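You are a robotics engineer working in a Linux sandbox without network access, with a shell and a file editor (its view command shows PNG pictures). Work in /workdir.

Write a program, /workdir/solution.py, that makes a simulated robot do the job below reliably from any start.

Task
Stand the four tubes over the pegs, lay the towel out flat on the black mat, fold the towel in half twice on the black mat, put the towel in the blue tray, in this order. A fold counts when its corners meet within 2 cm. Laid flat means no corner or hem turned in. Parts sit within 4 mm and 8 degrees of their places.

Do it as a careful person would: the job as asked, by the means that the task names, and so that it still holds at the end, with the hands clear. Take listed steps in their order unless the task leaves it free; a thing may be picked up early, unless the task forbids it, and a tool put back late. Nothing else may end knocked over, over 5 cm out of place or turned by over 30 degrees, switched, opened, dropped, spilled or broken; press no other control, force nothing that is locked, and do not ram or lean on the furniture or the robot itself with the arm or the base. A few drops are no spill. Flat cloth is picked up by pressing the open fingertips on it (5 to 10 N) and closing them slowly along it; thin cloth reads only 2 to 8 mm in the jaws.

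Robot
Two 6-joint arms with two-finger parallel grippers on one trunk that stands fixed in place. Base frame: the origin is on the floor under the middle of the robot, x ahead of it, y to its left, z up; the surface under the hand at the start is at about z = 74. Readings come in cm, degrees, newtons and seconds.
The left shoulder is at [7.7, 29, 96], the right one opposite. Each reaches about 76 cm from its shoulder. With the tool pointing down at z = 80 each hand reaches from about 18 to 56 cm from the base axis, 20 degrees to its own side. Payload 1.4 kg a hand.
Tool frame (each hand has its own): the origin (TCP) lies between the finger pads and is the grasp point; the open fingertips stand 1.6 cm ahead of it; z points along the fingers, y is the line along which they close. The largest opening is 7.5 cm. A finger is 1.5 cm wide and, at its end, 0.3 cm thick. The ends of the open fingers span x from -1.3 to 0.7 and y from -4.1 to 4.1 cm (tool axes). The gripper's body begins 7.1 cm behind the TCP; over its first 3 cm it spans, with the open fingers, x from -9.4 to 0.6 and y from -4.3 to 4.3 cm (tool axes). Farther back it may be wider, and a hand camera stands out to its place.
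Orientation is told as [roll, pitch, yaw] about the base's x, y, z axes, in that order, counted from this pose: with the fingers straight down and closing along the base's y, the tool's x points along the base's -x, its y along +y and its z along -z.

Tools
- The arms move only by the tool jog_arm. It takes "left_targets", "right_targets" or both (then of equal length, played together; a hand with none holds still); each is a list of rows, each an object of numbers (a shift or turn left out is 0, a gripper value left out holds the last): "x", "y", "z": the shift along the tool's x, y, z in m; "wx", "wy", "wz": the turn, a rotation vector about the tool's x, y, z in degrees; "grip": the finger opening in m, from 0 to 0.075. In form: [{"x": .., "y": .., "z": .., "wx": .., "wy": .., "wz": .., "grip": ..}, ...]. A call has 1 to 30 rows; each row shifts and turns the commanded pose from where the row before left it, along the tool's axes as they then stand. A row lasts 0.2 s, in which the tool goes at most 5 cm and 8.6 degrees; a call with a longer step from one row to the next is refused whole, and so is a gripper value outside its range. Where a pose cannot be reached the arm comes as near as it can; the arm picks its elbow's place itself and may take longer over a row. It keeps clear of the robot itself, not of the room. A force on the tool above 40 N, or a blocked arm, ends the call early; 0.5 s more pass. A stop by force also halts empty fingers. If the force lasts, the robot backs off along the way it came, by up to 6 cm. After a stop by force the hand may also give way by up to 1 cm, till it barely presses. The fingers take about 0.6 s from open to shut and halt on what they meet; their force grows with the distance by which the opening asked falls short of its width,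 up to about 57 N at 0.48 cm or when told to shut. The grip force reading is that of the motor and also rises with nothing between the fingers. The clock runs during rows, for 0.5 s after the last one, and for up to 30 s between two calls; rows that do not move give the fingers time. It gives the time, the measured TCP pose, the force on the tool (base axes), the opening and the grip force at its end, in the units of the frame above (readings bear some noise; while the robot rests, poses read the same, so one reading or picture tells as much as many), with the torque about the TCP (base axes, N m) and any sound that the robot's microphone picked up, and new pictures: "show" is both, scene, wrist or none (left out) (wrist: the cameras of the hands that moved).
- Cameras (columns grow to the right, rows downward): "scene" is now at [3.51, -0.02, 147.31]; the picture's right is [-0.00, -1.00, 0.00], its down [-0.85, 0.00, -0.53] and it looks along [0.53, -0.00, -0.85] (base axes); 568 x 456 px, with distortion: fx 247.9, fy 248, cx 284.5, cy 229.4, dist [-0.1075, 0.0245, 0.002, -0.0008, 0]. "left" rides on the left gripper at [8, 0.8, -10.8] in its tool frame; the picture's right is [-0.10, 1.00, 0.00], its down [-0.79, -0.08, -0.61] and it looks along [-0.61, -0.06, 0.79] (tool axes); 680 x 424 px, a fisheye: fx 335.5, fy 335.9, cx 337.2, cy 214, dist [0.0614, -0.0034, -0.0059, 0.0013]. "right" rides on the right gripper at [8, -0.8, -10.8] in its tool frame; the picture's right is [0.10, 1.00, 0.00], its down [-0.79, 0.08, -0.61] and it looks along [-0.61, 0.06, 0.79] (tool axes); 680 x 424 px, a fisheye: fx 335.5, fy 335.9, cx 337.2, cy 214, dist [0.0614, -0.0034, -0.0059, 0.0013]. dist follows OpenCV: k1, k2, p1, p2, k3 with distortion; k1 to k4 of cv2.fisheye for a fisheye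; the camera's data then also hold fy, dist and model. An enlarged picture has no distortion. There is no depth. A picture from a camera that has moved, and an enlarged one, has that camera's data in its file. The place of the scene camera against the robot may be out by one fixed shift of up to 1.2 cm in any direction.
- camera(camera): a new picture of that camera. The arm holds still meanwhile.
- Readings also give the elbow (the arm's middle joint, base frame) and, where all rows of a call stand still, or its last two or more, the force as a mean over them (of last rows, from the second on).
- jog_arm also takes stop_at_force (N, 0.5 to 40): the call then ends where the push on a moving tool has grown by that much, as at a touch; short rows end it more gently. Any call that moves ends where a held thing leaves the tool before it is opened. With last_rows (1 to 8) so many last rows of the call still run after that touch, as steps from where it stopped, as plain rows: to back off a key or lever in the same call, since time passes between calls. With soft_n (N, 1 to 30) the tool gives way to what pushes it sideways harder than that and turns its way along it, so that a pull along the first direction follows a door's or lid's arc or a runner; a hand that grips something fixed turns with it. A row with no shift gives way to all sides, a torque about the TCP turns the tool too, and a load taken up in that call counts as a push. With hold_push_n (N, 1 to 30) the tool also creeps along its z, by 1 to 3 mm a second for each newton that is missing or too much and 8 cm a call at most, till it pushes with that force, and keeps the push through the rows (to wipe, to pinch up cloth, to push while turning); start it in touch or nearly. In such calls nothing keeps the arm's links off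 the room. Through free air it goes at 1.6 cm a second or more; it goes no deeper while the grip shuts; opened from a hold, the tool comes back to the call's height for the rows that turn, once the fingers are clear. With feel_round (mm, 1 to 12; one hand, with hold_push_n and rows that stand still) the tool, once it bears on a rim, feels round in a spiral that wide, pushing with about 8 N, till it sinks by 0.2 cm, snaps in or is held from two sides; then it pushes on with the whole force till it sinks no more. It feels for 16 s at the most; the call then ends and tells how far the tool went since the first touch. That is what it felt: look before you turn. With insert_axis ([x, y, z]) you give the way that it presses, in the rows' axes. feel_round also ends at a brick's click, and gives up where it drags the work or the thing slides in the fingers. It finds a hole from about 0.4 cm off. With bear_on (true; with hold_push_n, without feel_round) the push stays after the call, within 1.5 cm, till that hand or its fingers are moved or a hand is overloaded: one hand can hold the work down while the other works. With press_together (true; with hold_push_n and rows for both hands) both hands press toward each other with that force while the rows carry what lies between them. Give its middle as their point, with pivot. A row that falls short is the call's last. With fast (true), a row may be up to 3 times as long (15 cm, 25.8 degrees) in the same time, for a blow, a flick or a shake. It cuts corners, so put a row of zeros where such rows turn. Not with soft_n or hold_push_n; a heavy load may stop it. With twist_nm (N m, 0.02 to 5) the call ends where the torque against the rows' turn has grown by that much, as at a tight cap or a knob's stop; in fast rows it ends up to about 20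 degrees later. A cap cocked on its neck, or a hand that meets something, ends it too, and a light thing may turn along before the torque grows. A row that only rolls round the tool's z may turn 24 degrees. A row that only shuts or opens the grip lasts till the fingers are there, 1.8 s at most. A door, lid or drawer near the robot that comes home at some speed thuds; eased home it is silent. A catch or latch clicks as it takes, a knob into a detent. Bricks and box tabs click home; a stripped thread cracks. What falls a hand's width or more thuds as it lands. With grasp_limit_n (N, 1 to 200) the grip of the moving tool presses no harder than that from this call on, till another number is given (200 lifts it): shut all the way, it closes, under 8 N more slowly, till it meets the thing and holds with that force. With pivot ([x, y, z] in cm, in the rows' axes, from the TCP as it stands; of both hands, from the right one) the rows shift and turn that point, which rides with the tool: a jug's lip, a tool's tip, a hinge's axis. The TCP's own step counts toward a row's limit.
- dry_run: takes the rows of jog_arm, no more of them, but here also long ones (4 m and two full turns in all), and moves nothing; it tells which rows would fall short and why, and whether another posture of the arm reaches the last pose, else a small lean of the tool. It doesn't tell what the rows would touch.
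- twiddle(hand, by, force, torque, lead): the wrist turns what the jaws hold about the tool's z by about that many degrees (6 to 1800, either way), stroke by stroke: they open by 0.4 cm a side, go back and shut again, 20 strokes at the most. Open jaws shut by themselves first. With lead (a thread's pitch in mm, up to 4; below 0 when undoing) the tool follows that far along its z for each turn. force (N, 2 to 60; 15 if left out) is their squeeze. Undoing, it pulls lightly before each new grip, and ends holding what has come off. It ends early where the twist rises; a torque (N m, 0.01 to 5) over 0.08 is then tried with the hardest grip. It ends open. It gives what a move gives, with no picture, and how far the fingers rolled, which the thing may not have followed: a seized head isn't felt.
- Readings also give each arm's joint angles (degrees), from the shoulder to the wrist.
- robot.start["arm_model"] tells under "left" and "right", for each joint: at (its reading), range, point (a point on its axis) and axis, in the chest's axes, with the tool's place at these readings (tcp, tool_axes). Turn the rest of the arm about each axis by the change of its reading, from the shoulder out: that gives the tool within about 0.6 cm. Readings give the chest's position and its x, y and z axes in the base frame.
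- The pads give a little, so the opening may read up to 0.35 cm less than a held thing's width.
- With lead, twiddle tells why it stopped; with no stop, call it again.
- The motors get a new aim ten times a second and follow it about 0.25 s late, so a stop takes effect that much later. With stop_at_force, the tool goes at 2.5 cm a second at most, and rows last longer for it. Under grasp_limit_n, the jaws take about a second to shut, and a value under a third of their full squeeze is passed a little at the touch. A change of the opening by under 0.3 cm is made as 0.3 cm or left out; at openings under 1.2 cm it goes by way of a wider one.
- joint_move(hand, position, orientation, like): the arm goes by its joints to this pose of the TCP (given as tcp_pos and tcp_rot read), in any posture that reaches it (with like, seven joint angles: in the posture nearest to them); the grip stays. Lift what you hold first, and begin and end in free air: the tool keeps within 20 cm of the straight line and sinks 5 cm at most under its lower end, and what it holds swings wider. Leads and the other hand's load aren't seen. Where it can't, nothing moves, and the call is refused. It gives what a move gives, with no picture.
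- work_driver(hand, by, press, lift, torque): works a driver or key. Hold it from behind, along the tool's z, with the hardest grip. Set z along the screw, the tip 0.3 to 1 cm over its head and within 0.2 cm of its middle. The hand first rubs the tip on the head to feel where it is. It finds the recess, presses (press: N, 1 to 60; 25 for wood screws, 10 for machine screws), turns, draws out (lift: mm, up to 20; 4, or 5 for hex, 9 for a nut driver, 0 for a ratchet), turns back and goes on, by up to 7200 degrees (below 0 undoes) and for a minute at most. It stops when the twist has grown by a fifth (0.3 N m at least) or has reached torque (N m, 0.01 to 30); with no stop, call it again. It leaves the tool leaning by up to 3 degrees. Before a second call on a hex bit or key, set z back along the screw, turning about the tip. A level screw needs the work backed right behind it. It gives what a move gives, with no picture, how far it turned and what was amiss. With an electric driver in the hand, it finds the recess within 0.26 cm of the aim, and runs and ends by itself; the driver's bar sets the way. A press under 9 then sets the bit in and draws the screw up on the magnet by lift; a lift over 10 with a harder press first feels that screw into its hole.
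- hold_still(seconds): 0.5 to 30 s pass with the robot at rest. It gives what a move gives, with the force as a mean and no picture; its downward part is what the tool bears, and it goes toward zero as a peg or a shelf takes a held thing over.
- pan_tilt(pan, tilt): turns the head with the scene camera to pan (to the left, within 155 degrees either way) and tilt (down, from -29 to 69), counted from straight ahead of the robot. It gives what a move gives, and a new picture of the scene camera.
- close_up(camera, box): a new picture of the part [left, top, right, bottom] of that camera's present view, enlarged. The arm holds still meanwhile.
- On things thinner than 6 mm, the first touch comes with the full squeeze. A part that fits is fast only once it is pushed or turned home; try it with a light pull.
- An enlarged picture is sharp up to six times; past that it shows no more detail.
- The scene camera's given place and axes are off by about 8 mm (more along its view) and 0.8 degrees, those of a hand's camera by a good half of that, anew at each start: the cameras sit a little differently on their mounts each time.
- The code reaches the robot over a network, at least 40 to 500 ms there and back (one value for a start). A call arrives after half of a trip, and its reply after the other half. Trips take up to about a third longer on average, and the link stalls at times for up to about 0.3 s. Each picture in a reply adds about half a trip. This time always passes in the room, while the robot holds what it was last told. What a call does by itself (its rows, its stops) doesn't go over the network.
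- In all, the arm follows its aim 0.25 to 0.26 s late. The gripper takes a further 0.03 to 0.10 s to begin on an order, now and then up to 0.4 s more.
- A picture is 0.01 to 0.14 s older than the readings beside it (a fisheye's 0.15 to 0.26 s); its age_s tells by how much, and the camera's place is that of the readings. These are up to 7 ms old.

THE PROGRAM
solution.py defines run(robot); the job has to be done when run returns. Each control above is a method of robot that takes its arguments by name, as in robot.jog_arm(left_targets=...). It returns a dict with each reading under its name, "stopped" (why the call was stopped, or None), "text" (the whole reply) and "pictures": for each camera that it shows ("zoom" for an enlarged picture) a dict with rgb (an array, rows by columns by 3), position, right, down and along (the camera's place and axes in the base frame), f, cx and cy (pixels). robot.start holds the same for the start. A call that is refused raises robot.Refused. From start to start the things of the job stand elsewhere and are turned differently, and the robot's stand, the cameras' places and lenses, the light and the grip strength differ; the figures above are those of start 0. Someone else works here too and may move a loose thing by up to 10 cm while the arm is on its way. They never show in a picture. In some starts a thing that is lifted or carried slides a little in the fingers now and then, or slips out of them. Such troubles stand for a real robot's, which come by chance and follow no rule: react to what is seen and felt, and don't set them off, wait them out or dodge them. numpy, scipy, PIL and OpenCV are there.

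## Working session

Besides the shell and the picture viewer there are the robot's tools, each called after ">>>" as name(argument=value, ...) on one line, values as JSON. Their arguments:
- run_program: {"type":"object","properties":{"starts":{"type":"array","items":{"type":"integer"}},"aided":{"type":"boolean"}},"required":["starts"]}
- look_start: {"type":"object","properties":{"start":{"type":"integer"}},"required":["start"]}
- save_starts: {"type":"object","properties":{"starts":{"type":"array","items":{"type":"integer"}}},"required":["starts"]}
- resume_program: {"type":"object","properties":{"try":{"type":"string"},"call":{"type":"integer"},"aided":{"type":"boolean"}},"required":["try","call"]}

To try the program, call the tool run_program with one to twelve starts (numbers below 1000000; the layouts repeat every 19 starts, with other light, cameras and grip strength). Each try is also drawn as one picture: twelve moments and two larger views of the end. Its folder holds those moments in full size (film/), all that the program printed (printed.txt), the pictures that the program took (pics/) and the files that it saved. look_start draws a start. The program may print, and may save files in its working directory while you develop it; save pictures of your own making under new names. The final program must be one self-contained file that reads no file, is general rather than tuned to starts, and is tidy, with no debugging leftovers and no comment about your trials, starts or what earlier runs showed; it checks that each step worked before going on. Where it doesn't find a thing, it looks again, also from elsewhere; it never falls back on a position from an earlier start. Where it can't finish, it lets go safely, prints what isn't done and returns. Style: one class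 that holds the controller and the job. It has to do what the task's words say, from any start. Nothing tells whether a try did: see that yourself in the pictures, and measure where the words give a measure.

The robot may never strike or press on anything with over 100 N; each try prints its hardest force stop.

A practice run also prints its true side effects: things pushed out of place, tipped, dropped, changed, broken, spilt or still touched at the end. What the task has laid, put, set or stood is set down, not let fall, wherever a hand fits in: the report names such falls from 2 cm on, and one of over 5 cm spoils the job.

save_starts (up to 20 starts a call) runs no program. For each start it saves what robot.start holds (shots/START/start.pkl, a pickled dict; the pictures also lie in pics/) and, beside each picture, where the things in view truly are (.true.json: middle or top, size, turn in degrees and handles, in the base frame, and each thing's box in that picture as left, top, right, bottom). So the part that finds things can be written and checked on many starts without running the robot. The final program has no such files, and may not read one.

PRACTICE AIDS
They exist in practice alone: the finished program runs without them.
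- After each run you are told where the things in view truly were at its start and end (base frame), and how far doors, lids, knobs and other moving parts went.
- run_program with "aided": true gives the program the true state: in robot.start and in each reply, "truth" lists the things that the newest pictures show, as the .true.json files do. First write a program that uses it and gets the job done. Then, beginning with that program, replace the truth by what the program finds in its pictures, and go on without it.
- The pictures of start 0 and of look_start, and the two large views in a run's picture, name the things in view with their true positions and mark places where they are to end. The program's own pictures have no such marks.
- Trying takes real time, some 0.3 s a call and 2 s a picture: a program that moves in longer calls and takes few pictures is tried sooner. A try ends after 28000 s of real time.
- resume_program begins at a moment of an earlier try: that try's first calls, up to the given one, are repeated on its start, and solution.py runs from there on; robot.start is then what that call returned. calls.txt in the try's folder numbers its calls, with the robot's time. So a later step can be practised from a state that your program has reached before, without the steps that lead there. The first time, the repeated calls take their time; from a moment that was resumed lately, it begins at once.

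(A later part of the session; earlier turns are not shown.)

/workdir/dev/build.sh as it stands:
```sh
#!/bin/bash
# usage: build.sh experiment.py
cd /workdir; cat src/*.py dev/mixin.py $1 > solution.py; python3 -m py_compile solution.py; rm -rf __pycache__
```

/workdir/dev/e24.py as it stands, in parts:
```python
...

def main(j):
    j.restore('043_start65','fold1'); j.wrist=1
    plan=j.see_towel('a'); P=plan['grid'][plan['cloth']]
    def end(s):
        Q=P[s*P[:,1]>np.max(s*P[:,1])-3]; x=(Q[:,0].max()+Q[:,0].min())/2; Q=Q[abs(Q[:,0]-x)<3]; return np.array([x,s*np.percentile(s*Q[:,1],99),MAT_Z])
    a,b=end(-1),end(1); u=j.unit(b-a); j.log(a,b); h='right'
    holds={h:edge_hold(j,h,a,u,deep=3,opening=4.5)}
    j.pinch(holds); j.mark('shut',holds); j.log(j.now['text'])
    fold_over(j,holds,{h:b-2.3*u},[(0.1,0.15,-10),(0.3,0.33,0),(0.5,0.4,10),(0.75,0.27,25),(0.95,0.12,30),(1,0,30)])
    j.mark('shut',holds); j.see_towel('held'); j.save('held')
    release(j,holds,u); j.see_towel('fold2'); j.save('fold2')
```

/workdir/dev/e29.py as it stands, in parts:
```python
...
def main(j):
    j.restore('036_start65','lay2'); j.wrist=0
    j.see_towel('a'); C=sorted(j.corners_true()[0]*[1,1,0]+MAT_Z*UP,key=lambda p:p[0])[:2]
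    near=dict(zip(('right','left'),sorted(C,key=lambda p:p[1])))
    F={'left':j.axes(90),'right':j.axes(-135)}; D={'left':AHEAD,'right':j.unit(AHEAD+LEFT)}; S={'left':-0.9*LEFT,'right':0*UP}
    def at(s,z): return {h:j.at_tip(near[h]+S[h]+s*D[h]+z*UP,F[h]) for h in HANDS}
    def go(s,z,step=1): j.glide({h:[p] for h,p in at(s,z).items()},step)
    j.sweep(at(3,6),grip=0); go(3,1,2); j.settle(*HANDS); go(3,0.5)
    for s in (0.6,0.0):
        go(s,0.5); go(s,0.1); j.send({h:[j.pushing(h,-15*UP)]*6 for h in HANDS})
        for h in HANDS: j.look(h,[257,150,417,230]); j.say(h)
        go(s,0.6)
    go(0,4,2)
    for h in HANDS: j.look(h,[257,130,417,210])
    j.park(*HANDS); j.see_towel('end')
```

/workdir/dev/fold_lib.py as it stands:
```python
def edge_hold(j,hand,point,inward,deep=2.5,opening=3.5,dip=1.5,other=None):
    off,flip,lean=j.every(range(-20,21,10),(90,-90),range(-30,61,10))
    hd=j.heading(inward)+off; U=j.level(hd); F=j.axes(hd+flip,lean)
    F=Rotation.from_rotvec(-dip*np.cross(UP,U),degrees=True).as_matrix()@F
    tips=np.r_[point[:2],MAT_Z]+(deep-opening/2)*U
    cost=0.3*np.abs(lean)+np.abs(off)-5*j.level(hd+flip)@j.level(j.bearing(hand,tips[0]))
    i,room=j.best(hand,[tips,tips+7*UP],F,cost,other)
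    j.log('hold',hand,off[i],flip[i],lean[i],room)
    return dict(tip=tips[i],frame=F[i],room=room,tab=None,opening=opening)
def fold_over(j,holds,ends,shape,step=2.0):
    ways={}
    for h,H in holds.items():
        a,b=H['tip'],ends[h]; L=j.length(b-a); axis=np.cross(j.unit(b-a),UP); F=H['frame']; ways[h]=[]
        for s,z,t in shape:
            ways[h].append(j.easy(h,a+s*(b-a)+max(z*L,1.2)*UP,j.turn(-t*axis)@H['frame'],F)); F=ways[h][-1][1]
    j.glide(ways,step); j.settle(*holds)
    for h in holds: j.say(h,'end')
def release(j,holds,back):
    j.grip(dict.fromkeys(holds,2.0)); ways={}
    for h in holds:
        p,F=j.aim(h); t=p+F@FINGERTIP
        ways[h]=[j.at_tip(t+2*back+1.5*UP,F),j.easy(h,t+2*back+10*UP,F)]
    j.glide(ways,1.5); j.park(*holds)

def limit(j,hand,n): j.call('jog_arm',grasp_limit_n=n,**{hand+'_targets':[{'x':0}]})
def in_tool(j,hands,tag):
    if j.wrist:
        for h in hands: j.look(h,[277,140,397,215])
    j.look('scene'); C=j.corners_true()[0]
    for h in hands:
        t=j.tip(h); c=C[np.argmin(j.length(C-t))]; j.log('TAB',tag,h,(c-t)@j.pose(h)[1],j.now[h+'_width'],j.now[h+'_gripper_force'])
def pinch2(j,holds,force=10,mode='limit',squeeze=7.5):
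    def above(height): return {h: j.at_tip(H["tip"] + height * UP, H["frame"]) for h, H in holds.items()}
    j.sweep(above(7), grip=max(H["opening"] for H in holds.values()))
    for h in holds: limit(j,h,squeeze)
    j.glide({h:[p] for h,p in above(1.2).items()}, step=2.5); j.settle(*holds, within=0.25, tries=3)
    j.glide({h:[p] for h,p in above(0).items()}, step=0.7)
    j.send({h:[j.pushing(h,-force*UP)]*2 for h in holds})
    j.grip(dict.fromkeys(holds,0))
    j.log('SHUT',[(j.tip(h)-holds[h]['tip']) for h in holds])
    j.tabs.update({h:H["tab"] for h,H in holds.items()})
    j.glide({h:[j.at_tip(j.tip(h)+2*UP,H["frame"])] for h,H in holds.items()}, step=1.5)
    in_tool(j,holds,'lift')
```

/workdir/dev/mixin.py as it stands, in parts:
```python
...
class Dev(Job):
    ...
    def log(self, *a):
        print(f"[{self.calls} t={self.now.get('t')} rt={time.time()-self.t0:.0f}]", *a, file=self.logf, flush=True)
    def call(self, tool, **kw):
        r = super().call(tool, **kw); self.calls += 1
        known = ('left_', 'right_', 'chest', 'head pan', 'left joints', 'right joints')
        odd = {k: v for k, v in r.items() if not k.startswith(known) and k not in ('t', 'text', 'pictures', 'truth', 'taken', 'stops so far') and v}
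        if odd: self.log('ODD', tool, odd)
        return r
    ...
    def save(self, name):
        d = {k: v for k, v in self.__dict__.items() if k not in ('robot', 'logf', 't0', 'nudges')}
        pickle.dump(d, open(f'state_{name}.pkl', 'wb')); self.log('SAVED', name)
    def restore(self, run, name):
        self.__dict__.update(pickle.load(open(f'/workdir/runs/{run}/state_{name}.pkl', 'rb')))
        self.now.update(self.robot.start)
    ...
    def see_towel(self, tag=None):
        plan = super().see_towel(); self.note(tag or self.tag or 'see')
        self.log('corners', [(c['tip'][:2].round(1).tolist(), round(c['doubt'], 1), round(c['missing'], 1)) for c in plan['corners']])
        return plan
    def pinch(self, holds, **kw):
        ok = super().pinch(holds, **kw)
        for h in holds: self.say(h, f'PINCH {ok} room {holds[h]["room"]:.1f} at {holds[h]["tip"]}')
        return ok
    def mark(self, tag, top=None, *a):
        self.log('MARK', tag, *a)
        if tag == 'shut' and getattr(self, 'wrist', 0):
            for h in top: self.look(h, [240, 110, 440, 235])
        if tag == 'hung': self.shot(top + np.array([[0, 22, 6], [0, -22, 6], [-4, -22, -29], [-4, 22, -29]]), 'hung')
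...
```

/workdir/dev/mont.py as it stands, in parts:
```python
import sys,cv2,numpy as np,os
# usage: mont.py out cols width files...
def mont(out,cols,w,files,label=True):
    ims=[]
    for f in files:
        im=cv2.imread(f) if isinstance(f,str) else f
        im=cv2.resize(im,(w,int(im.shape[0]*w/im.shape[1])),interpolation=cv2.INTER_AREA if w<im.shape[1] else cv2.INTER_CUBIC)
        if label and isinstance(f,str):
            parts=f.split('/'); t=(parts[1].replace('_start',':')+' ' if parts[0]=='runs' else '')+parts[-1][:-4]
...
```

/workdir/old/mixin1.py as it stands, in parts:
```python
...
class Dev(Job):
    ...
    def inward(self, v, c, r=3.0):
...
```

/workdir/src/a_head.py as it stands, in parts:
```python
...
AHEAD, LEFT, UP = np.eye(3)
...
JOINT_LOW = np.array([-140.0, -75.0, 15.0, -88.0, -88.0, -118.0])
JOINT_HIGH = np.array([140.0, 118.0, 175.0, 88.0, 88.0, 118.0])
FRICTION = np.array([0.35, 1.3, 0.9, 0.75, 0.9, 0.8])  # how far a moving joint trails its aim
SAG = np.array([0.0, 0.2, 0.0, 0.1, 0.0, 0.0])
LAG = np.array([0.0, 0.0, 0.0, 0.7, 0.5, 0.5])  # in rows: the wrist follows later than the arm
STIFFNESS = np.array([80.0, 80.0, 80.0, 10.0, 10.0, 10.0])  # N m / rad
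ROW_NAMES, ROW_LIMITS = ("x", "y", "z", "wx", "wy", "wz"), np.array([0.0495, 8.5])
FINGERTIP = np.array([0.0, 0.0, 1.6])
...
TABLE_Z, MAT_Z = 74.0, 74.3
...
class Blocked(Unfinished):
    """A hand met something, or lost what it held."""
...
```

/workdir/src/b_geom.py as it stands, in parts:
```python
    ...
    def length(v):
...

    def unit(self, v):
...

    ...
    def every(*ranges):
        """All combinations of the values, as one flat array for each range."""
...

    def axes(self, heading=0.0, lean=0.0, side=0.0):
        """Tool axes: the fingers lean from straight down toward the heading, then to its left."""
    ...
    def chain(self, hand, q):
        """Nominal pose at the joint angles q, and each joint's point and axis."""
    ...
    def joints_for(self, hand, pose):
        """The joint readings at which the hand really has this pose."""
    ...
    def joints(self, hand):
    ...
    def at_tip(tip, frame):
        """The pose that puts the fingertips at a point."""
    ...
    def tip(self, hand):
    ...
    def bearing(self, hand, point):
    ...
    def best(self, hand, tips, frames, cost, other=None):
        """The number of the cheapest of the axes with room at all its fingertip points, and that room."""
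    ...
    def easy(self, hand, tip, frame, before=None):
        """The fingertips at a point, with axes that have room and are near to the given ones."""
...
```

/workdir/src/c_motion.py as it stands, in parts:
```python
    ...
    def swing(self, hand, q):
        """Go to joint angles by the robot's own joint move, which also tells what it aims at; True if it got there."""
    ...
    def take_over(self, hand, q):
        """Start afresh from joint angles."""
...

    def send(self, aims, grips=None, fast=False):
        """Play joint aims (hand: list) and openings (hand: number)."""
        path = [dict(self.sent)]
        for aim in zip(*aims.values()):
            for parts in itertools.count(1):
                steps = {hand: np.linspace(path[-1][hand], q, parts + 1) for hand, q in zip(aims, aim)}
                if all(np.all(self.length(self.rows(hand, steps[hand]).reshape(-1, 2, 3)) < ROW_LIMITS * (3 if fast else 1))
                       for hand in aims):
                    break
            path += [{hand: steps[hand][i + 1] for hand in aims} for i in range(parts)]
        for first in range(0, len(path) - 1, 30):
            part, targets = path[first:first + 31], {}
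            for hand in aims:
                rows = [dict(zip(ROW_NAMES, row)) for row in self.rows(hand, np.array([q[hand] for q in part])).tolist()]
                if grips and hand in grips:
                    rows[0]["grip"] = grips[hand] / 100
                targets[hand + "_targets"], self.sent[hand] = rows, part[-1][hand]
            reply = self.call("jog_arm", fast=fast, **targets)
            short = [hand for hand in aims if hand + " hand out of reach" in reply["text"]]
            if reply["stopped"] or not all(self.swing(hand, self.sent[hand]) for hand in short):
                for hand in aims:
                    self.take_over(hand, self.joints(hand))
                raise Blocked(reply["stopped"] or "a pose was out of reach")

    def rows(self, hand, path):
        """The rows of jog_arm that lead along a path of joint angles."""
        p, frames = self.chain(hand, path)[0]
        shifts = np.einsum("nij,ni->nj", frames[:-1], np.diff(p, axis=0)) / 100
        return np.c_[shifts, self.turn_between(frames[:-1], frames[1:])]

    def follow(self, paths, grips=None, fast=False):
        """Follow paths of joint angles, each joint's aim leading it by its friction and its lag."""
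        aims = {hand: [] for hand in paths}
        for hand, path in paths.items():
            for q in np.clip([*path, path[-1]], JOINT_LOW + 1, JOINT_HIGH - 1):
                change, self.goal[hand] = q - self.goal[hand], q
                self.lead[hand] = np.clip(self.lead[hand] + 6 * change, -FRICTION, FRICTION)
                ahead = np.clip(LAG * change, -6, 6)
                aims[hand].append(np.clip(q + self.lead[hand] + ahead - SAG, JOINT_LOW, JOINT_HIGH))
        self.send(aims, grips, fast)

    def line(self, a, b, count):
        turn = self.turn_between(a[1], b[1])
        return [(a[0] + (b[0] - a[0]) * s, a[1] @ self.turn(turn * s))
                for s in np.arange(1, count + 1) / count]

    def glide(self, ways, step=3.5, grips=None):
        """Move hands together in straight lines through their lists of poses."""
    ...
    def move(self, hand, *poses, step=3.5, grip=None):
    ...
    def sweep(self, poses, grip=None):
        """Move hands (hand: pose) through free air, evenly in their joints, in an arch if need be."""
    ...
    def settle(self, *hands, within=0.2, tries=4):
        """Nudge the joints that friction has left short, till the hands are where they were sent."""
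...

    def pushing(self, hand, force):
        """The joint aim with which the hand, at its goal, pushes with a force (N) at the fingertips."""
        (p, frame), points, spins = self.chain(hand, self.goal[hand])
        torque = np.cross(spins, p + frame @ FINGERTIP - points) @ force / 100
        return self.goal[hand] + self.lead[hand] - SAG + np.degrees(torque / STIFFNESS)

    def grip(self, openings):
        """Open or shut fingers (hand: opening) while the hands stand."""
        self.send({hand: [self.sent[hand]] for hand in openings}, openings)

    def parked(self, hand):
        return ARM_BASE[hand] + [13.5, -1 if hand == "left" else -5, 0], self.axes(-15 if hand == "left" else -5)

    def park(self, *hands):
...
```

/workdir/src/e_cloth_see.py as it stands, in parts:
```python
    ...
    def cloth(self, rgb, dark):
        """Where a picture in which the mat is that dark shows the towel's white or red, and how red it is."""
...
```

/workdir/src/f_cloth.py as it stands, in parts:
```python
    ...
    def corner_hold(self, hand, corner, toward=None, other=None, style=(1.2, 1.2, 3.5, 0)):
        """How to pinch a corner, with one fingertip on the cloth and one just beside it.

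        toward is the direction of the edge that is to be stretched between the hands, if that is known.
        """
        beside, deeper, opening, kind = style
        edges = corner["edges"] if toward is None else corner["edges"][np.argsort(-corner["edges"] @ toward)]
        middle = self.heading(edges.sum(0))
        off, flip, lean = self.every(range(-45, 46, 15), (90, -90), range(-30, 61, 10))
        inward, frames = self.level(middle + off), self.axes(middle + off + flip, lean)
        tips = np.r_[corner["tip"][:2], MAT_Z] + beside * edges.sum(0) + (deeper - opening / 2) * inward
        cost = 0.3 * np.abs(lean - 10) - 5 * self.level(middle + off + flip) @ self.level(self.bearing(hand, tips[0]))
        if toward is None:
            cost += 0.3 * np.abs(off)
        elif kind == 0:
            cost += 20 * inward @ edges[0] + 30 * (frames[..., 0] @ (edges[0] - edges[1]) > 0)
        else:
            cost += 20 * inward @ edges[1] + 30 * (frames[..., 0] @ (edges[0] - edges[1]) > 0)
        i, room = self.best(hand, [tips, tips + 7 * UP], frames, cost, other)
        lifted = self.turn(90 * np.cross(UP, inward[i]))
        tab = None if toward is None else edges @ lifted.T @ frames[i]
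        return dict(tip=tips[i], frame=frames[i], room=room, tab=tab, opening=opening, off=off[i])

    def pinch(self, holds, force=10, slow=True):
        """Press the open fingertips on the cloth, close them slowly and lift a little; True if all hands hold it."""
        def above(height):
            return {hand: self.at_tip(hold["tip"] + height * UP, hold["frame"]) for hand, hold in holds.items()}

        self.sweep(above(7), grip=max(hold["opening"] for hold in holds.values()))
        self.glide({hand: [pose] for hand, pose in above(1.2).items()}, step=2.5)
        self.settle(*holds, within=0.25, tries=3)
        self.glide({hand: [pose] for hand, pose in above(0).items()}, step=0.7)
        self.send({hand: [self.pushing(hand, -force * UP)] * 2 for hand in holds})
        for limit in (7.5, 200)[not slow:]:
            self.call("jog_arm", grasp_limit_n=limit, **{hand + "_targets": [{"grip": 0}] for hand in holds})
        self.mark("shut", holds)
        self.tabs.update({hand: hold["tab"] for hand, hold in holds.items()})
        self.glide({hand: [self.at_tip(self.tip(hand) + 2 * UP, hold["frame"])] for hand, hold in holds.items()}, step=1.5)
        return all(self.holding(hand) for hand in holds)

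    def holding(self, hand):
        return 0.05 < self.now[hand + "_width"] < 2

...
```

>>> resume_program(try="036_start65", call=111, aided=true)

```text
start 65: the program ran to its end; ended at 199 s after 23 calls; force stops 0; side effects: none; picture: runs/051_start65/film.png
truly, at the start (base frame, cm): peg drainer middle [56.8, -33.1, 76.5], turned -3.0 degrees; rinsed tube middle [21.6, -37.2, 77.3], turned 68.0 degrees; rinsed tube middle [35.2, -32.7, 77.3], turned -135.0 degrees; rinsed tube middle [22.6, -29.1, 77.3], turned -106.0 degrees; rinsed tube middle [28.1, -28.7, 77.3], turned -147.0 degrees; towel middle [57.5, 33.2, 75.9], its own corners [[52.4, 38.0, 77.2], [53.5, 23.8, 74.5], [66.7, 25.6, 74.5], [63.7, 42.4, 74.8]], 30% lying open; black mat top [38.0, -1.5, 74.3], turned -90.0 degrees; tray top [28.6, 34.4, 74.4], turned -86.0 degrees; blue tray middle [28.6, 34.4, 75.1], turned -86.0 degrees
truly, at the end (base frame, cm): peg drainer middle [56.8, -33.1, 76.5], turned -3.0 degrees; rinsed tube middle [21.6, -37.2, 77.3], turned 68.0 degrees; rinsed tube middle [35.2, -32.7, 77.3], turned -135.0 degrees; rinsed tube middle [22.6, -29.1, 77.3], turned -106.0 degrees; rinsed tube middle [28.1, -28.7, 77.3], turned -147.0 degrees; towel middle [38.8, -0.2, 74.4], its own corners [[52.1, -17.7, 74.7], [52.1, 16.0, 74.4], [27.5, 16.2, 75.5], [27.3, -15.4, 75.3]], 100% lying open; black mat top [38.0, -1.5, 74.3], turned -90.0 degrees; tray top [28.6, 34.4, 74.4], turned -86.0 degrees; blue tray middle [28.6, 34.4, 75.1], turned -86.0 degrees; low tub middle [57.9, 33.1, 76.0], turned -81.0 degrees
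```

```bash
cd /workdir; cut -c1-200 runs/051*/log.txt | grep -v "MARK\|raw\|corners"; python3 dev/mont.py pics/m.png 4 400 $(ls runs/051*/v/*_z.png)
```

```text
[112 t=161.8 rt=1] shot v/0112_scene_z a [[52.6, -18.2, 74.7], [52.9, 15.5, 74.4], [28.8, 15.8, 75.5], [27.8, -15.7, 75.3]] 1.0 [33.7  24.13 31.51 24.91]
[121 t=179.8 rt=17]  left tip [29.31 15.13 74.34] err [-0.07  0.19 -0.06] z [ 0.    0.01 -1.  ] x [ 0.   -1.   -0.01] F [ 0.   2.9 21. ] w 0.0 g 41.1
[122 t=179.8 rt=18]  right tip [ 24.63 -14.29  74.1 ] err [ 0.01 -0.28 -0.3 ] z [ 0.   -0.02 -1.  ] x [-0.12  0.99 -0.02] F [-1.5 -2.9 14.8] w 0.0 g 40.8
[127 t=188.6 rt=33]  left tip [28.67 15.13 74.32] err [-0.1   0.19 -0.08] z [ 0.    0.01 -1.  ] x [ 0.   -1.   -0.01] F [ 0.2  2.  20.5] w 0.0 g 40.6
[128 t=188.6 rt=34]  right tip [ 23.76 -15.25  74.08] err [-0.44 -0.79 -0.32] z [-0.01 -0.03 -1.  ] x [-0.11  0.99 -0.03] F [-2.5 -3.8 17.2] w 0.0 g 40.9
[134 t=198.7 rt=46] shot v/0134_scene_z end [[52.6, -18.2, 74.7], [52.9, 15.5, 74.4], [28.3, 15.9, 75.5], [27.8, -15.7, 75.3]] 1.0 [33.7  24.63 31.6  24.91]
```

View /workdir/pics/m.png

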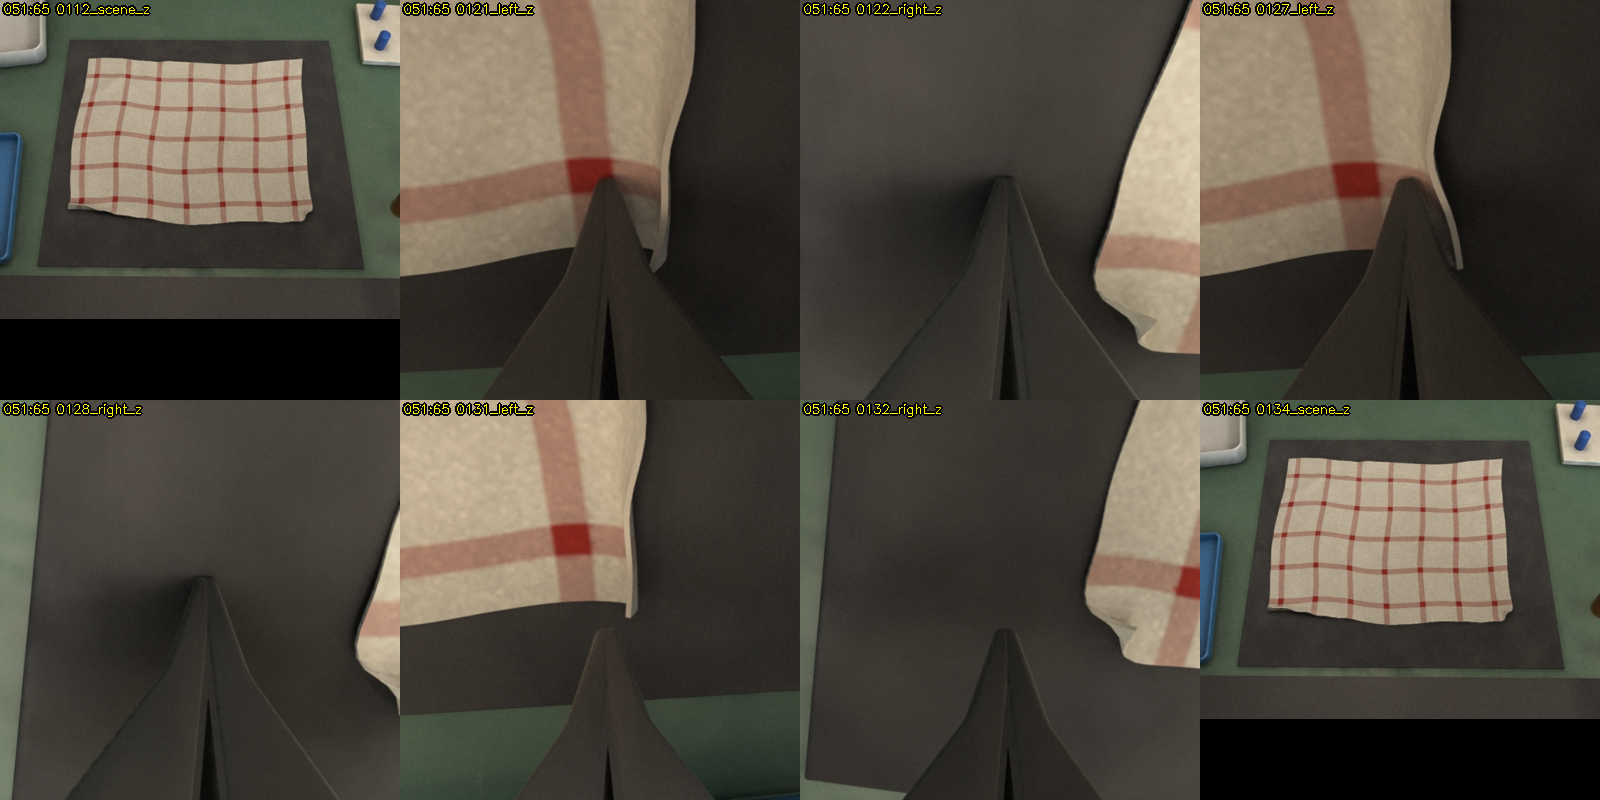

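```bash
cd /workdir; python3 - <<'E'
s=open('dev/e29.py').read()
s=s.replace("j.axes(-135)","j.axes(45)").replace("(0.6,0.0)","(-0.5,-1.0)").replace("go(0,4,2)","go(-1,4,2)")
open('dev/e29.py','w').write(s)
E
dev/build.sh dev/e29.py
```

```text
(no output)
```

>>> resume_program(try="036_start65", call=111, aided=true)

```text
start 65: the program ran to its end; ended at 189 s after 23 calls; force stops 0; side effects: none; picture: runs/052_start65/film.png
truly, at the start (base frame, cm): peg drainer middle [56.8, -33.1, 76.5], turned -3.0 degrees; rinsed tube middle [21.6, -37.2, 77.3], turned 68.0 degrees; rinsed tube middle [35.2, -32.7, 77.3], turned -135.0 degrees; rinsed tube middle [22.6, -29.1, 77.3], turned -106.0 degrees; rinsed tube middle [28.1, -28.7, 77.3], turned -147.0 degrees; towel middle [57.5, 33.2, 75.9], its own corners [[52.4, 38.0, 77.2], [53.5, 23.8, 74.5], [66.7, 25.6, 74.5], [63.7, 42.4, 74.8]], 30% lying open; black mat top [38.0, -1.5, 74.3], turned -90.0 degrees; tray top [28.6, 34.4, 74.4], turned -86.0 degrees; blue tray middle [28.6, 34.4, 75.1], turned -86.0 degrees
truly, at the end (base frame, cm): peg drainer middle [56.8, -33.1, 76.5], turned -3.0 degrees; rinsed tube middle [21.6, -37.2, 77.3], turned 68.0 degrees; rinsed tube middle [35.2, -32.7, 77.3], turned -135.0 degrees; rinsed tube middle [22.6, -29.1, 77.3], turned -106.0 degrees; rinsed tube middle [28.1, -28.7, 77.3], turned -147.0 degrees; towel middle [38.8, -0.2, 74.4], its own corners [[52.1, -17.7, 74.7], [52.1, 16.0, 74.4], [26.8, 16.2, 75.4], [26.4, -16.3, 75.5]], 100% lying open; black mat top [38.0, -1.5, 74.3], turned -90.0 degrees; tray top [28.6, 34.4, 74.4], turned -86.0 degrees; blue tray middle [28.6, 34.4, 75.1], turned -86.0 degrees; low tub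 middle [57.9, 33.1, 76.0], turned -81.0 degrees
```

```bash
cd /workdir; cut -c1-200 runs/052*/log.txt | grep -v "MARK\|raw\|corners"; python3 dev/mont.py pics/m.png 4 400 $(ls runs/052*/v/*_z.png)
```

```text
[112 t=161.8 rt=1] shot v/0112_scene_z a [[52.6, -18.2, 74.7], [52.9, 15.5, 74.4], [28.8, 15.8, 75.5], [27.8, -15.7, 75.3]] 1.0 [33.7  24.13 31.51 24.91]
[121 t=175.0 rt=14]  left tip [28.28 15.09 74.3 ] err [-0.01  0.16 -0.1 ] z [ 0.01  0.   -1.  ] x [ 0. -1. -0.] F [-2.2  4.2 22.8] w 0.0 g 41.1
[122 t=175.0 rt=15]  right tip [ 27.42 -16.25  74.2 ] err [-0.02 -0.22 -0.2 ] z [ 0. -0. -1.] x [-0.7  -0.71 -0.  ] F [-0.4  1.9 19.5] w 0.0 g 40.9
[127 t=180.4 rt=26]  left tip [27.79 15.09 74.32] err [ 0.    0.16 -0.08] z [ 0.01  0.01 -1.  ] x [ 0.   -1.   -0.01] F [ 0.1  2.6 20.3] w 0.0 g 40.8
[128 t=180.4 rt=27]  right tip [ 26.96 -16.61  74.19] err [-0.12 -0.22 -0.21] z [ 0. -0. -1.] x [-0.71 -0.71  0.  ] F [-1.   1.4 19.2] w 0.0 g 40.9
[134 t=188.5 rt=36] shot v/0134_scene_z end [[52.6, -18.2, 74.7], [52.9, 15.5, 74.4], [27.6, 15.9, 75.4], [26.9, -16.6, 75.5]] 1.0 [33.7  25.32 32.5  25.75]
```

View /workdir/pics/m.png

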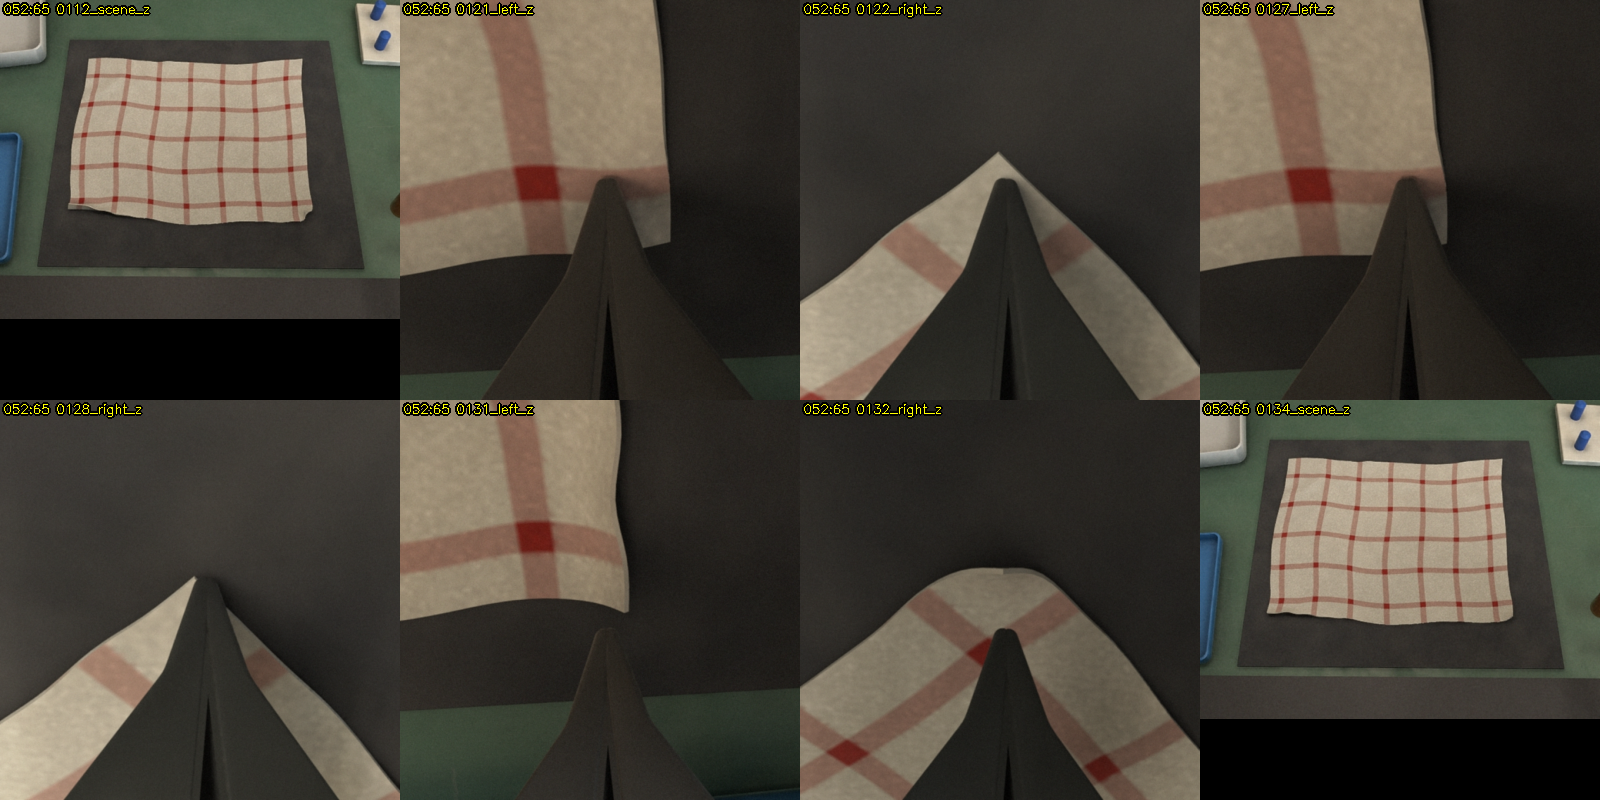

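```bash
cd /workdir; mkdir -p old/v3; cp src/* old/v3/; python3 - <<'E'
s=open('src/c_motion.py').read()
old=s[s.index("    def send(self"):s.index("    def rows(self")]
new='''    def send(self, aims, grips=None, fast=False):
        """Play joint aims (hand: list) and openings (hand: one number, or one for each of the first aims)."""
        path, firsts = [dict(self.sent)], []
        for aim in zip(*aims.values()):
            for parts in itertools.count(1):
                steps = {hand: np.linspace(path[-1][hand], q, parts + 1) for hand, q in zip(aims, aim)}
                if all(np.all(self.length(self.rows(hand, steps[hand]).reshape(-1, 2, 3)) < ROW_LIMITS * (3 if fast else 1))
                       for hand in aims):
                    break
            firsts.append(len(path) - 1)
            path += [{hand: steps[hand][i + 1] for hand in aims} for i in range(parts)]
        rows = {hand: [dict(zip(ROW_NAMES, row)) for row in self.rows(hand, np.array([q[hand] for q in path])).tolist()]
                for hand in aims}
        for hand, openings in (grips or {}).items():
            for first, opening in zip(firsts, np.atleast_1d(openings)):
                rows[hand][first]["grip"] = float(opening) / 100
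        for first in range(0, len(path) - 1, 30):
            reply = self.call("jog_arm", fast=fast, **{hand + "_targets": rows[hand][first:first + 30] for hand in aims})
            self.sent.update(path[:first + 31][-1])
            short = [hand for hand in aims if hand + " hand out of reach" in reply["text"]]
            if reply["stopped"] or not all(self.swing(hand, self.sent[hand]) for hand in short):
                for hand in aims:
                    self.take_over(hand, self.joints(hand))
                raise Blocked(reply["stopped"] or "a pose was out of reach")

'''
s=s.replace(old,new)
old=s[s.index("    def follow(self"):s.index("    def line(self")]
new='''    def follow(self, paths, grips=None, fast=False, press=0.0):
        """Follow paths of joint angles, each joint's aim leading it by its friction and its lag.

        press is the force (N) with which the fingertips are to bear down meanwhile.
        """
        aims = {hand: [] for hand in paths}
        for hand, path in paths.items():
            for q in np.clip([*path, path[-1]], JOINT_LOW + 1, JOINT_HIGH - 1):
                change, self.goal[hand] = q - self.goal[hand], q
                self.lead[hand] = np.clip(self.lead[hand] + 6 * change, -FRICTION, FRICTION)
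                (p, frame), points, spins = self.chain(hand, q)
                torque = np.cross(spins, p + frame @ FINGERTIP - points) @ UP * -press / 100
                ahead = self.lead[hand] + np.clip(LAG * change, -6, 6) + np.degrees(torque / STIFFNESS)
                aims[hand].append(np.clip(q + ahead - SAG, JOINT_LOW, JOINT_HIGH))
        self.send(aims, grips, fast)

'''
s=s.replace(old,new)
old=s[s.index("    def pushing(self"):s.index("    def grip(self")]
s=s.replace(old,'')
open('src/c_motion.py','w').write(s)

s=open('src/f_cloth.py').read()
old=s[s.index("    def pinch(self"):s.index("    def holding(self")]
new='''    def pinch(self, holds, force=10, bias=1.0):
        """Press the open fingertips down, close the outer one slowly against the inner one, and lift a little.

        True if all hands then hold cloth.
        """
        def above(height):
            return {hand: self.at_tip(hold["tip"] + height * UP, hold["frame"]) for hand, hold in holds.items()}

        opening = max(hold["opening"] for hold in holds.values())
        self.sweep(above(7), grip=opening)
        self.glide({hand: [pose] for hand, pose in above(1.2).items()}, step=2.5)
        self.settle(*holds, within=0.25, tries=3)
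        self.glide({hand: [pose] for hand, pose in above(0).items()}, step=0.7)
        self.follow({hand: [self.goal[hand]] for hand in holds}, press=force)
        openings = np.r_[np.linspace(opening, 0, int(opening / 0.35))[1:], 0, 0]
        shifts = bias * (opening - np.r_[opening, openings[:-1]])[:, None] / 2
        self.follow({hand: self.joints_for(hand, self.at_tip(hold["tip"] + shifts * hold["inward"], hold["frame"]))
                     for hand, hold in holds.items()}, dict.fromkeys(holds, openings), press=force)
        self.mark("shut", holds)
        self.tabs.update({hand: hold["tab"] for hand, hold in holds.items()})
        self.glide({hand: [self.at_tip(self.tip(hand) + 2 * UP, hold["frame"])] for hand, hold in holds.items()}, step=1.5)
        return all(self.holding(hand) for hand in holds)

'''
s=s.replace(old,new).replace("tab=tab, opening=opening, off=off[i])","tab=tab, opening=opening, inward=inward[i], off=off[i])")
open('src/f_cloth.py','w').write(s)
s=open('dev/mixin.py').read()
s=s.replace("self.log('MARK', tag, *a)\n        if tag == 'shut'","self.log('MARK', tag, *a, *([(self.tip(h) - H['tip']) @ np.c_[H['inward'], UP] for h, H in top.items()] if tag == 'shut' else []))\n        if tag == 'shut'")
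open('dev/mixin.py','w').write(s)
s=open('dev/fold_lib.py').read()
s=s.replace("tab=None,opening=opening)","tab=None,opening=opening,inward=U[i])")
s=s[:s.index('def release')]+'''def release(j,holds,back,low=0.7,far=3.5):
    j.grip(dict.fromkeys(holds,1.5)); ways={}
    for h in holds:
        p,F=j.aim(h); t=p+F@FINGERTIP; t[2]=MAT_Z; ways[h]=[]
        for s,z in ((0.7,low+0.2),(far/2,low),(far,low),(far+0.5,3),(far-1,10)):
            ways[h].append(j.easy(h,t+s*back+z*UP,F)); F=ways[h][-1][1]
    j.glide({h:w[:4] for h,w in ways.items()},1.0); j.glide({h:w[4:] for h,w in ways.items()}); j.park(*holds)
'''+s[s.index('def in_tool'):s.index('def pinch2')]
open('dev/fold_lib.py','w').write(s)
open('dev/e24.py','w').write(s+'''
def main(j):
    j.restore('043_start65','fold1'); j.wrist=1
    plan=j.see_towel('a'); P=plan['grid'][plan['cloth']]
    def end(s):
        Q=P[s*P[:,1]>np.max(s*P[:,1])-3]; x=Q[:,0].min()+0.42*np.ptp(Q[:,0]); Q=Q[abs(Q[:,0]-x)<3]; return np.array([x,s*np.percentile(s*Q[:,1],99),MAT_Z])
    a,b=end(-1),end(1); u=j.unit(b-a); j.log(a,b); h='right'
    holds={h:edge_hold(j,h,a,u,deep=3,opening=4.2)}
    j.pinch(holds); in_tool(j,holds,'lift')
    fold_over(j,holds,{h:b-2.5*u},[(0.1,0.15,-10),(0.3,0.35,0),(0.5,0.42,5),(0.75,0.29,10),(0.95,0.14,10),(1,0.05,10)])
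    j.mark('shut',holds); j.see_towel('held'); j.save('held')
    release(j,holds,u,low=1.1); j.see_towel('fold2'); j.save('fold2')
''')
E
dev/build.sh dev/e24.py
```

```text
(no output)
```

>>> resume_program(try="043_start65", call=134, aided=true)

```text
start 65: the program ran to its end; ended at 222 s after 23 calls; force stops 0; side effects: none; picture: runs/053_start65/film.png
truly, at the start (base frame, cm): peg drainer middle [56.8, -33.1, 76.5], turned -3.0 degrees; rinsed tube middle [21.6, -37.2, 77.3], turned 68.0 degrees; rinsed tube middle [35.2, -32.7, 77.3], turned -135.0 degrees; rinsed tube middle [22.6, -29.1, 77.3], turned -106.0 degrees; rinsed tube middle [28.1, -28.7, 77.3], turned -147.0 degrees; towel middle [57.5, 33.2, 75.9], its own corners [[52.4, 38.0, 77.2], [53.5, 23.8, 74.5], [66.7, 25.6, 74.5], [63.7, 42.4, 74.8]], 30% lying open; black mat top [38.0, -1.5, 74.3], turned -90.0 degrees; tray top [28.6, 34.4, 74.4], turned -86.0 degrees; blue tray middle [28.6, 34.4, 75.1], turned -86.0 degrees
truly, at the end (base frame, cm): peg drainer middle [56.8, -33.1, 76.5], turned -3.0 degrees; rinsed tube middle [21.6, -37.2, 77.3], turned 68.0 degrees; rinsed tube middle [35.2, -32.7, 77.3], turned -135.0 degrees; rinsed tube middle [22.6, -29.1, 77.3], turned -106.0 degrees; rinsed tube middle [28.1, -28.7, 77.3], turned -147.0 degrees; towel middle [32.6, 8.3, 75.1], its own corners [[32.7, 19.2, 74.4], [27.4, 14.8, 75.2], [27.4, 16.1, 75.4], [27.5, 6.8, 74.9]], 28% lying open; black mat top [38.0, -1.5, 74.3], turned -90.0 degrees; tray top [28.6, 34.4, 74.4], turned -86.0 degrees; blue tray middle [28.6, 34.4, 75.1], turned -86.0 degrees
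```

```bash
cd /workdir; cut -c1-220 runs/053*/log.txt | grep -v corners; python3 dev/mont.py pics/m.png 3 500 $(ls runs/053*/v/*_z.png)
```

```text
[135 t=191.2 rt=1] shot v/0135_scene_z a [[26.0, -15.8, 75.8], [28.6, 16.0, 74.9], [28.3, 16.1, 75.5], [27.4, -16.0, 75.4]] 0.5 [31.9   0.68 32.11  1.47]
[135 t=191.2 rt=1] [ 31.72 -16.98  74.3 ] [33.45 16.62 74.3 ]
[135 t=191.2 rt=1] hold right 0 -90 0 2.6397605552559202
[141 t=201.9 rt=15] MARK shut [0.4  0.11]
[143 t=203.3 rt=20] PINCH True room 2.6 at [ 31.77 -16.08  74.3 ] right tip [ 31.64 -16.09  76.66] err [ 0.09 -0.4   0.25] z [ 0.01  0.01 -1.  ] x [-1.    0.05 -0.01] F [ 3.5  3.3 -1.3] w 0.82 g 30.0
[145 t=203.3 rt=22] TAB lift right [ 4.17 -0.19  1.11] 0.82 30.0
[150 t=212.5 rt=40] end right tip [33.23 14.1  75.68] err [-0.09 -0.03 -0.13] z [-0.    0.06 -1.  ] x [-1.    0.05  0.  ] F [ 8.4 11.5 -1.4] w 0.81 g 29.5
[150 t=212.5 rt=40] MARK shut [30.21  1.38]
[152 t=212.5 rt=42] shot v/0152_scene_z held [[33.4, 17.2, 74.7], [28.3, 14.6, 75.2], [28.2, 15.9, 75.4], [28.8, 5.3, 75.3]] 0.27 [ 5.75  1.32 10.62 12.74]
[152 t=212.5 rt=42] SAVED held
[157 t=222.2 rt=56] shot v/0157_scene_z fold2 [[33.5, 18.9, 74.4], [28.2, 14.5, 75.2], [28.2, 15.8, 75.4], [28.2, 6.5, 74.9]] 0.28 [ 6.93  1.32  9.31 13.46]
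[157 t=222.2 rt=56] SAVED fold2
```

View /workdir/pics/m.png

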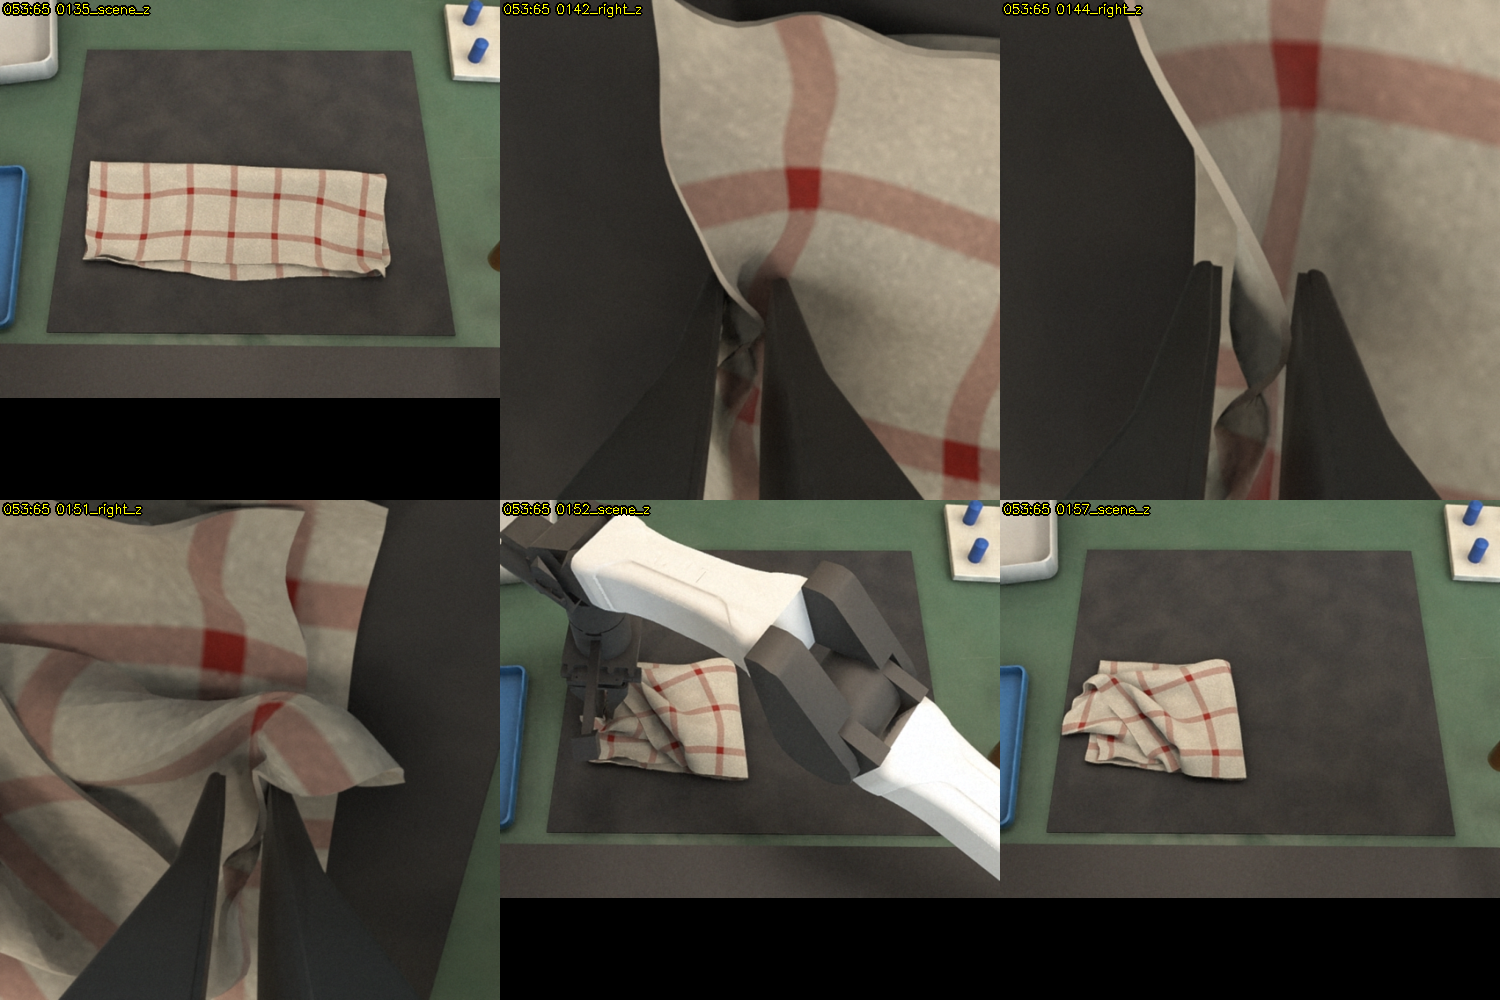

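```bash
cd /workdir; python3 - <<'E'
s=open('src/f_cloth.py').read()
old=s[s.index("        openings = np.r_[np.linspace"):s.index('        self.mark("shut"')]
new='''        self.squeeze(holds, 7.5)
        self.grip(dict.fromkeys(holds, 0))
        self.squeeze(holds, 200)
'''
s=s.replace(old,new).replace("force=10, bias=1.0","force=10").replace("close the outer one slowly against the inner one, and lift","close them slowly and lift")
open('src/f_cloth.py','w').write(s)
s=open('src/c_motion.py').read()
s=s.replace('''    def parked(self''','''    def squeeze(self, hands, force):
        """Limit how hard, and so how fast, the fingers shut."""
        for hand in hands:
            self.call("jog_arm", grasp_limit_n=force, **{hand + "_targets": [{"x": 0}]})

    def parked(self''')
open('src/c_motion.py','w').write(s)
s=open('dev/fold_lib.py').read()
s+='''
def anchor(j,h,p,other=None):
    hd,ln=j.every(j.bearing(h,p)+np.arange(-60,61,20),range(0,41,10)); F=j.axes(hd,ln)
    F=F[j.best(h,[p,p+8*UP],F,0.3*abs(ln-20)+0.1*abs(hd-j.bearing(h,p)),other)[0]]
    j.sweep({h:j.at_tip(p+7*UP,F)},grip=0); j.move(h,j.at_tip(p+1.5*UP,F)); j.move(h,j.at_tip(p+0.2*UP,F),step=0.8); j.follow({h:[j.goal[h]]},press=12)
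    return F
'''
open('dev/fold_lib.py','w').write(s)
open('dev/e24.py','w').write(s+'''
def main(j):
    j.restore('043_start65','fold1'); j.wrist=1
    plan=j.see_towel('a'); P=plan['grid'][plan['cloth']]
    def end(s):
        Q=P[s*P[:,1]>np.max(s*P[:,1])-3]; x=Q[:,0].max()-9; Q=Q[abs(Q[:,0]-x)<2]; return np.array([x,s*np.percentile(s*Q[:,1],99),MAT_Z])
    a,b=end(-1),end(1); u=j.unit(b-a); j.log(a,b); h='right'
    holds={h:edge_hold(j,h,a,u,deep=3.2,opening=4.2)}
    p=a+0.7*(b-a)+2*AHEAD; F=anchor(j,'left',p)
    j.pinch(holds); in_tool(j,holds,'lift'); j.move('left',j.at_tip(p+8*UP,F)); j.park('left'); j.save('pinched')
    fold_over(j,holds,{h:b-2.5*u},[(0.1,0.15,-10),(0.3,0.35,0),(0.5,0.42,5),(0.75,0.29,10),(0.95,0.14,10),(1,0.05,10)])
    j.mark('shut',holds); j.see_towel('held'); j.save('held')
    release(j,holds,u,low=1.1); j.see_towel('fold2'); j.save('fold2')
''')
E
dev/build.sh dev/e24.py
```

```text
(no output)
```

>>> resume_program(try="043_start65", call=134, aided=true)

```text
start 65: the program ran to its end; ended at 233 s after 29 calls; force stops 0; side effects: none; picture: runs/054_start65/film.png
truly, at the start (base frame, cm): peg drainer middle [56.8, -33.1, 76.5], turned -3.0 degrees; rinsed tube middle [21.6, -37.2, 77.3], turned 68.0 degrees; rinsed tube middle [35.2, -32.7, 77.3], turned -135.0 degrees; rinsed tube middle [22.6, -29.1, 77.3], turned -106.0 degrees; rinsed tube middle [28.1, -28.7, 77.3], turned -147.0 degrees; towel middle [57.5, 33.2, 75.9], its own corners [[52.4, 38.0, 77.2], [53.5, 23.8, 74.5], [66.7, 25.6, 74.5], [63.7, 42.4, 74.8]], 30% lying open; black mat top [38.0, -1.5, 74.3], turned -90.0 degrees; tray top [28.6, 34.4, 74.4], turned -86.0 degrees; blue tray middle [28.6, 34.4, 75.1], turned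 -86.0 degrees
truly, at the end (base frame, cm): peg drainer middle [56.8, -33.1, 76.5], turned -3.0 degrees; rinsed tube middle [21.6, -37.2, 77.3], turned 68.0 degrees; rinsed tube middle [35.2, -32.7, 77.3], turned -135.0 degrees; rinsed tube middle [22.6, -29.1, 77.3], turned -106.0 degrees; rinsed tube middle [28.1, -28.7, 77.3], turned -147.0 degrees; towel middle [32.5, 8.6, 75.1], its own corners [[27.0, 18.1, 76.0], [27.0, 16.0, 74.6], [26.4, 15.8, 74.6], [28.6, 15.8, 74.9]], 27% lying open; black mat top [38.0, -1.5, 74.3], turned -90.0 degrees; tray top [28.6, 34.4, 74.4], turned -86.0 degrees; blue tray middle [28.6, 34.4, 75.1], turned -86.0 degrees
```

```bash
cd /workdir; cut -c1-220 runs/054*/log.txt | grep -v corners; python3 dev/mont.py pics/m.png 5 380 $(ls runs/054*/v/*_z.png | tail -n +2)
```

```text
[135 t=191.2 rt=1] shot v/0135_scene_z a [[26.0, -15.8, 75.8], [28.6, 16.0, 74.9], [28.3, 16.1, 75.5], [27.4, -16.0, 75.4]] 0.5 [31.9   0.68 32.11  1.47]
[135 t=191.2 rt=1] [ 29.85 -16.98  74.3 ] [31.35 16.52 74.3 ]
[135 t=191.2 rt=1] hold right 0 -90 -10 3.4836953278713096
[148 t=209.9 rt=29] MARK shut [0.45 0.12]
[150 t=211.8 rt=35] PINCH True room 3.5 at [ 29.9  -15.88  74.3 ] right tip [ 30.45 -14.67  76.67] err [0.46 0.71 0.25] z [-0.16  0.07 -0.99] x [-0.99  0.04  0.16] F [ 0.6 -0.4 -3.5] w 0.26 g 52.3
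[152 t=211.8 rt=37] TAB lift right [ 1.51 -0.21 -0.92] 0.26 52.3
[154 t=216.5 rt=45] SAVED pinched
[156 t=223.2 rt=59] end right tip [31.24 14.17 75.91] err [-0.01  0.14  0.11] z [ 0.05  0.06 -1.  ] x [-1.    0.06 -0.04] F [-3.1 -4.7  1.4] w 0.26 g 52.1
[156 t=223.2 rt=59] MARK shut [30.08  1.61]
[158 t=223.2 rt=61] shot v/0158_scene_z held [[27.4, 14.9, 76.9], [27.8, 15.7, 74.6], [27.2, 15.5, 74.6], [30.1, 13.7, 76.8]] 0.25 [2.47 0.63 4.06 2.96]
[158 t=223.2 rt=61] SAVED held
[163 t=232.8 rt=72] shot v/0163_scene_z fold2 [[27.8, 17.8, 76.0], [27.8, 15.7, 74.6], [27.2, 15.5, 74.6], [29.4, 15.5, 74.9]] 0.27 [2.52 0.63 2.22 3.01]
[163 t=232.8 rt=72] SAVED fold2
```

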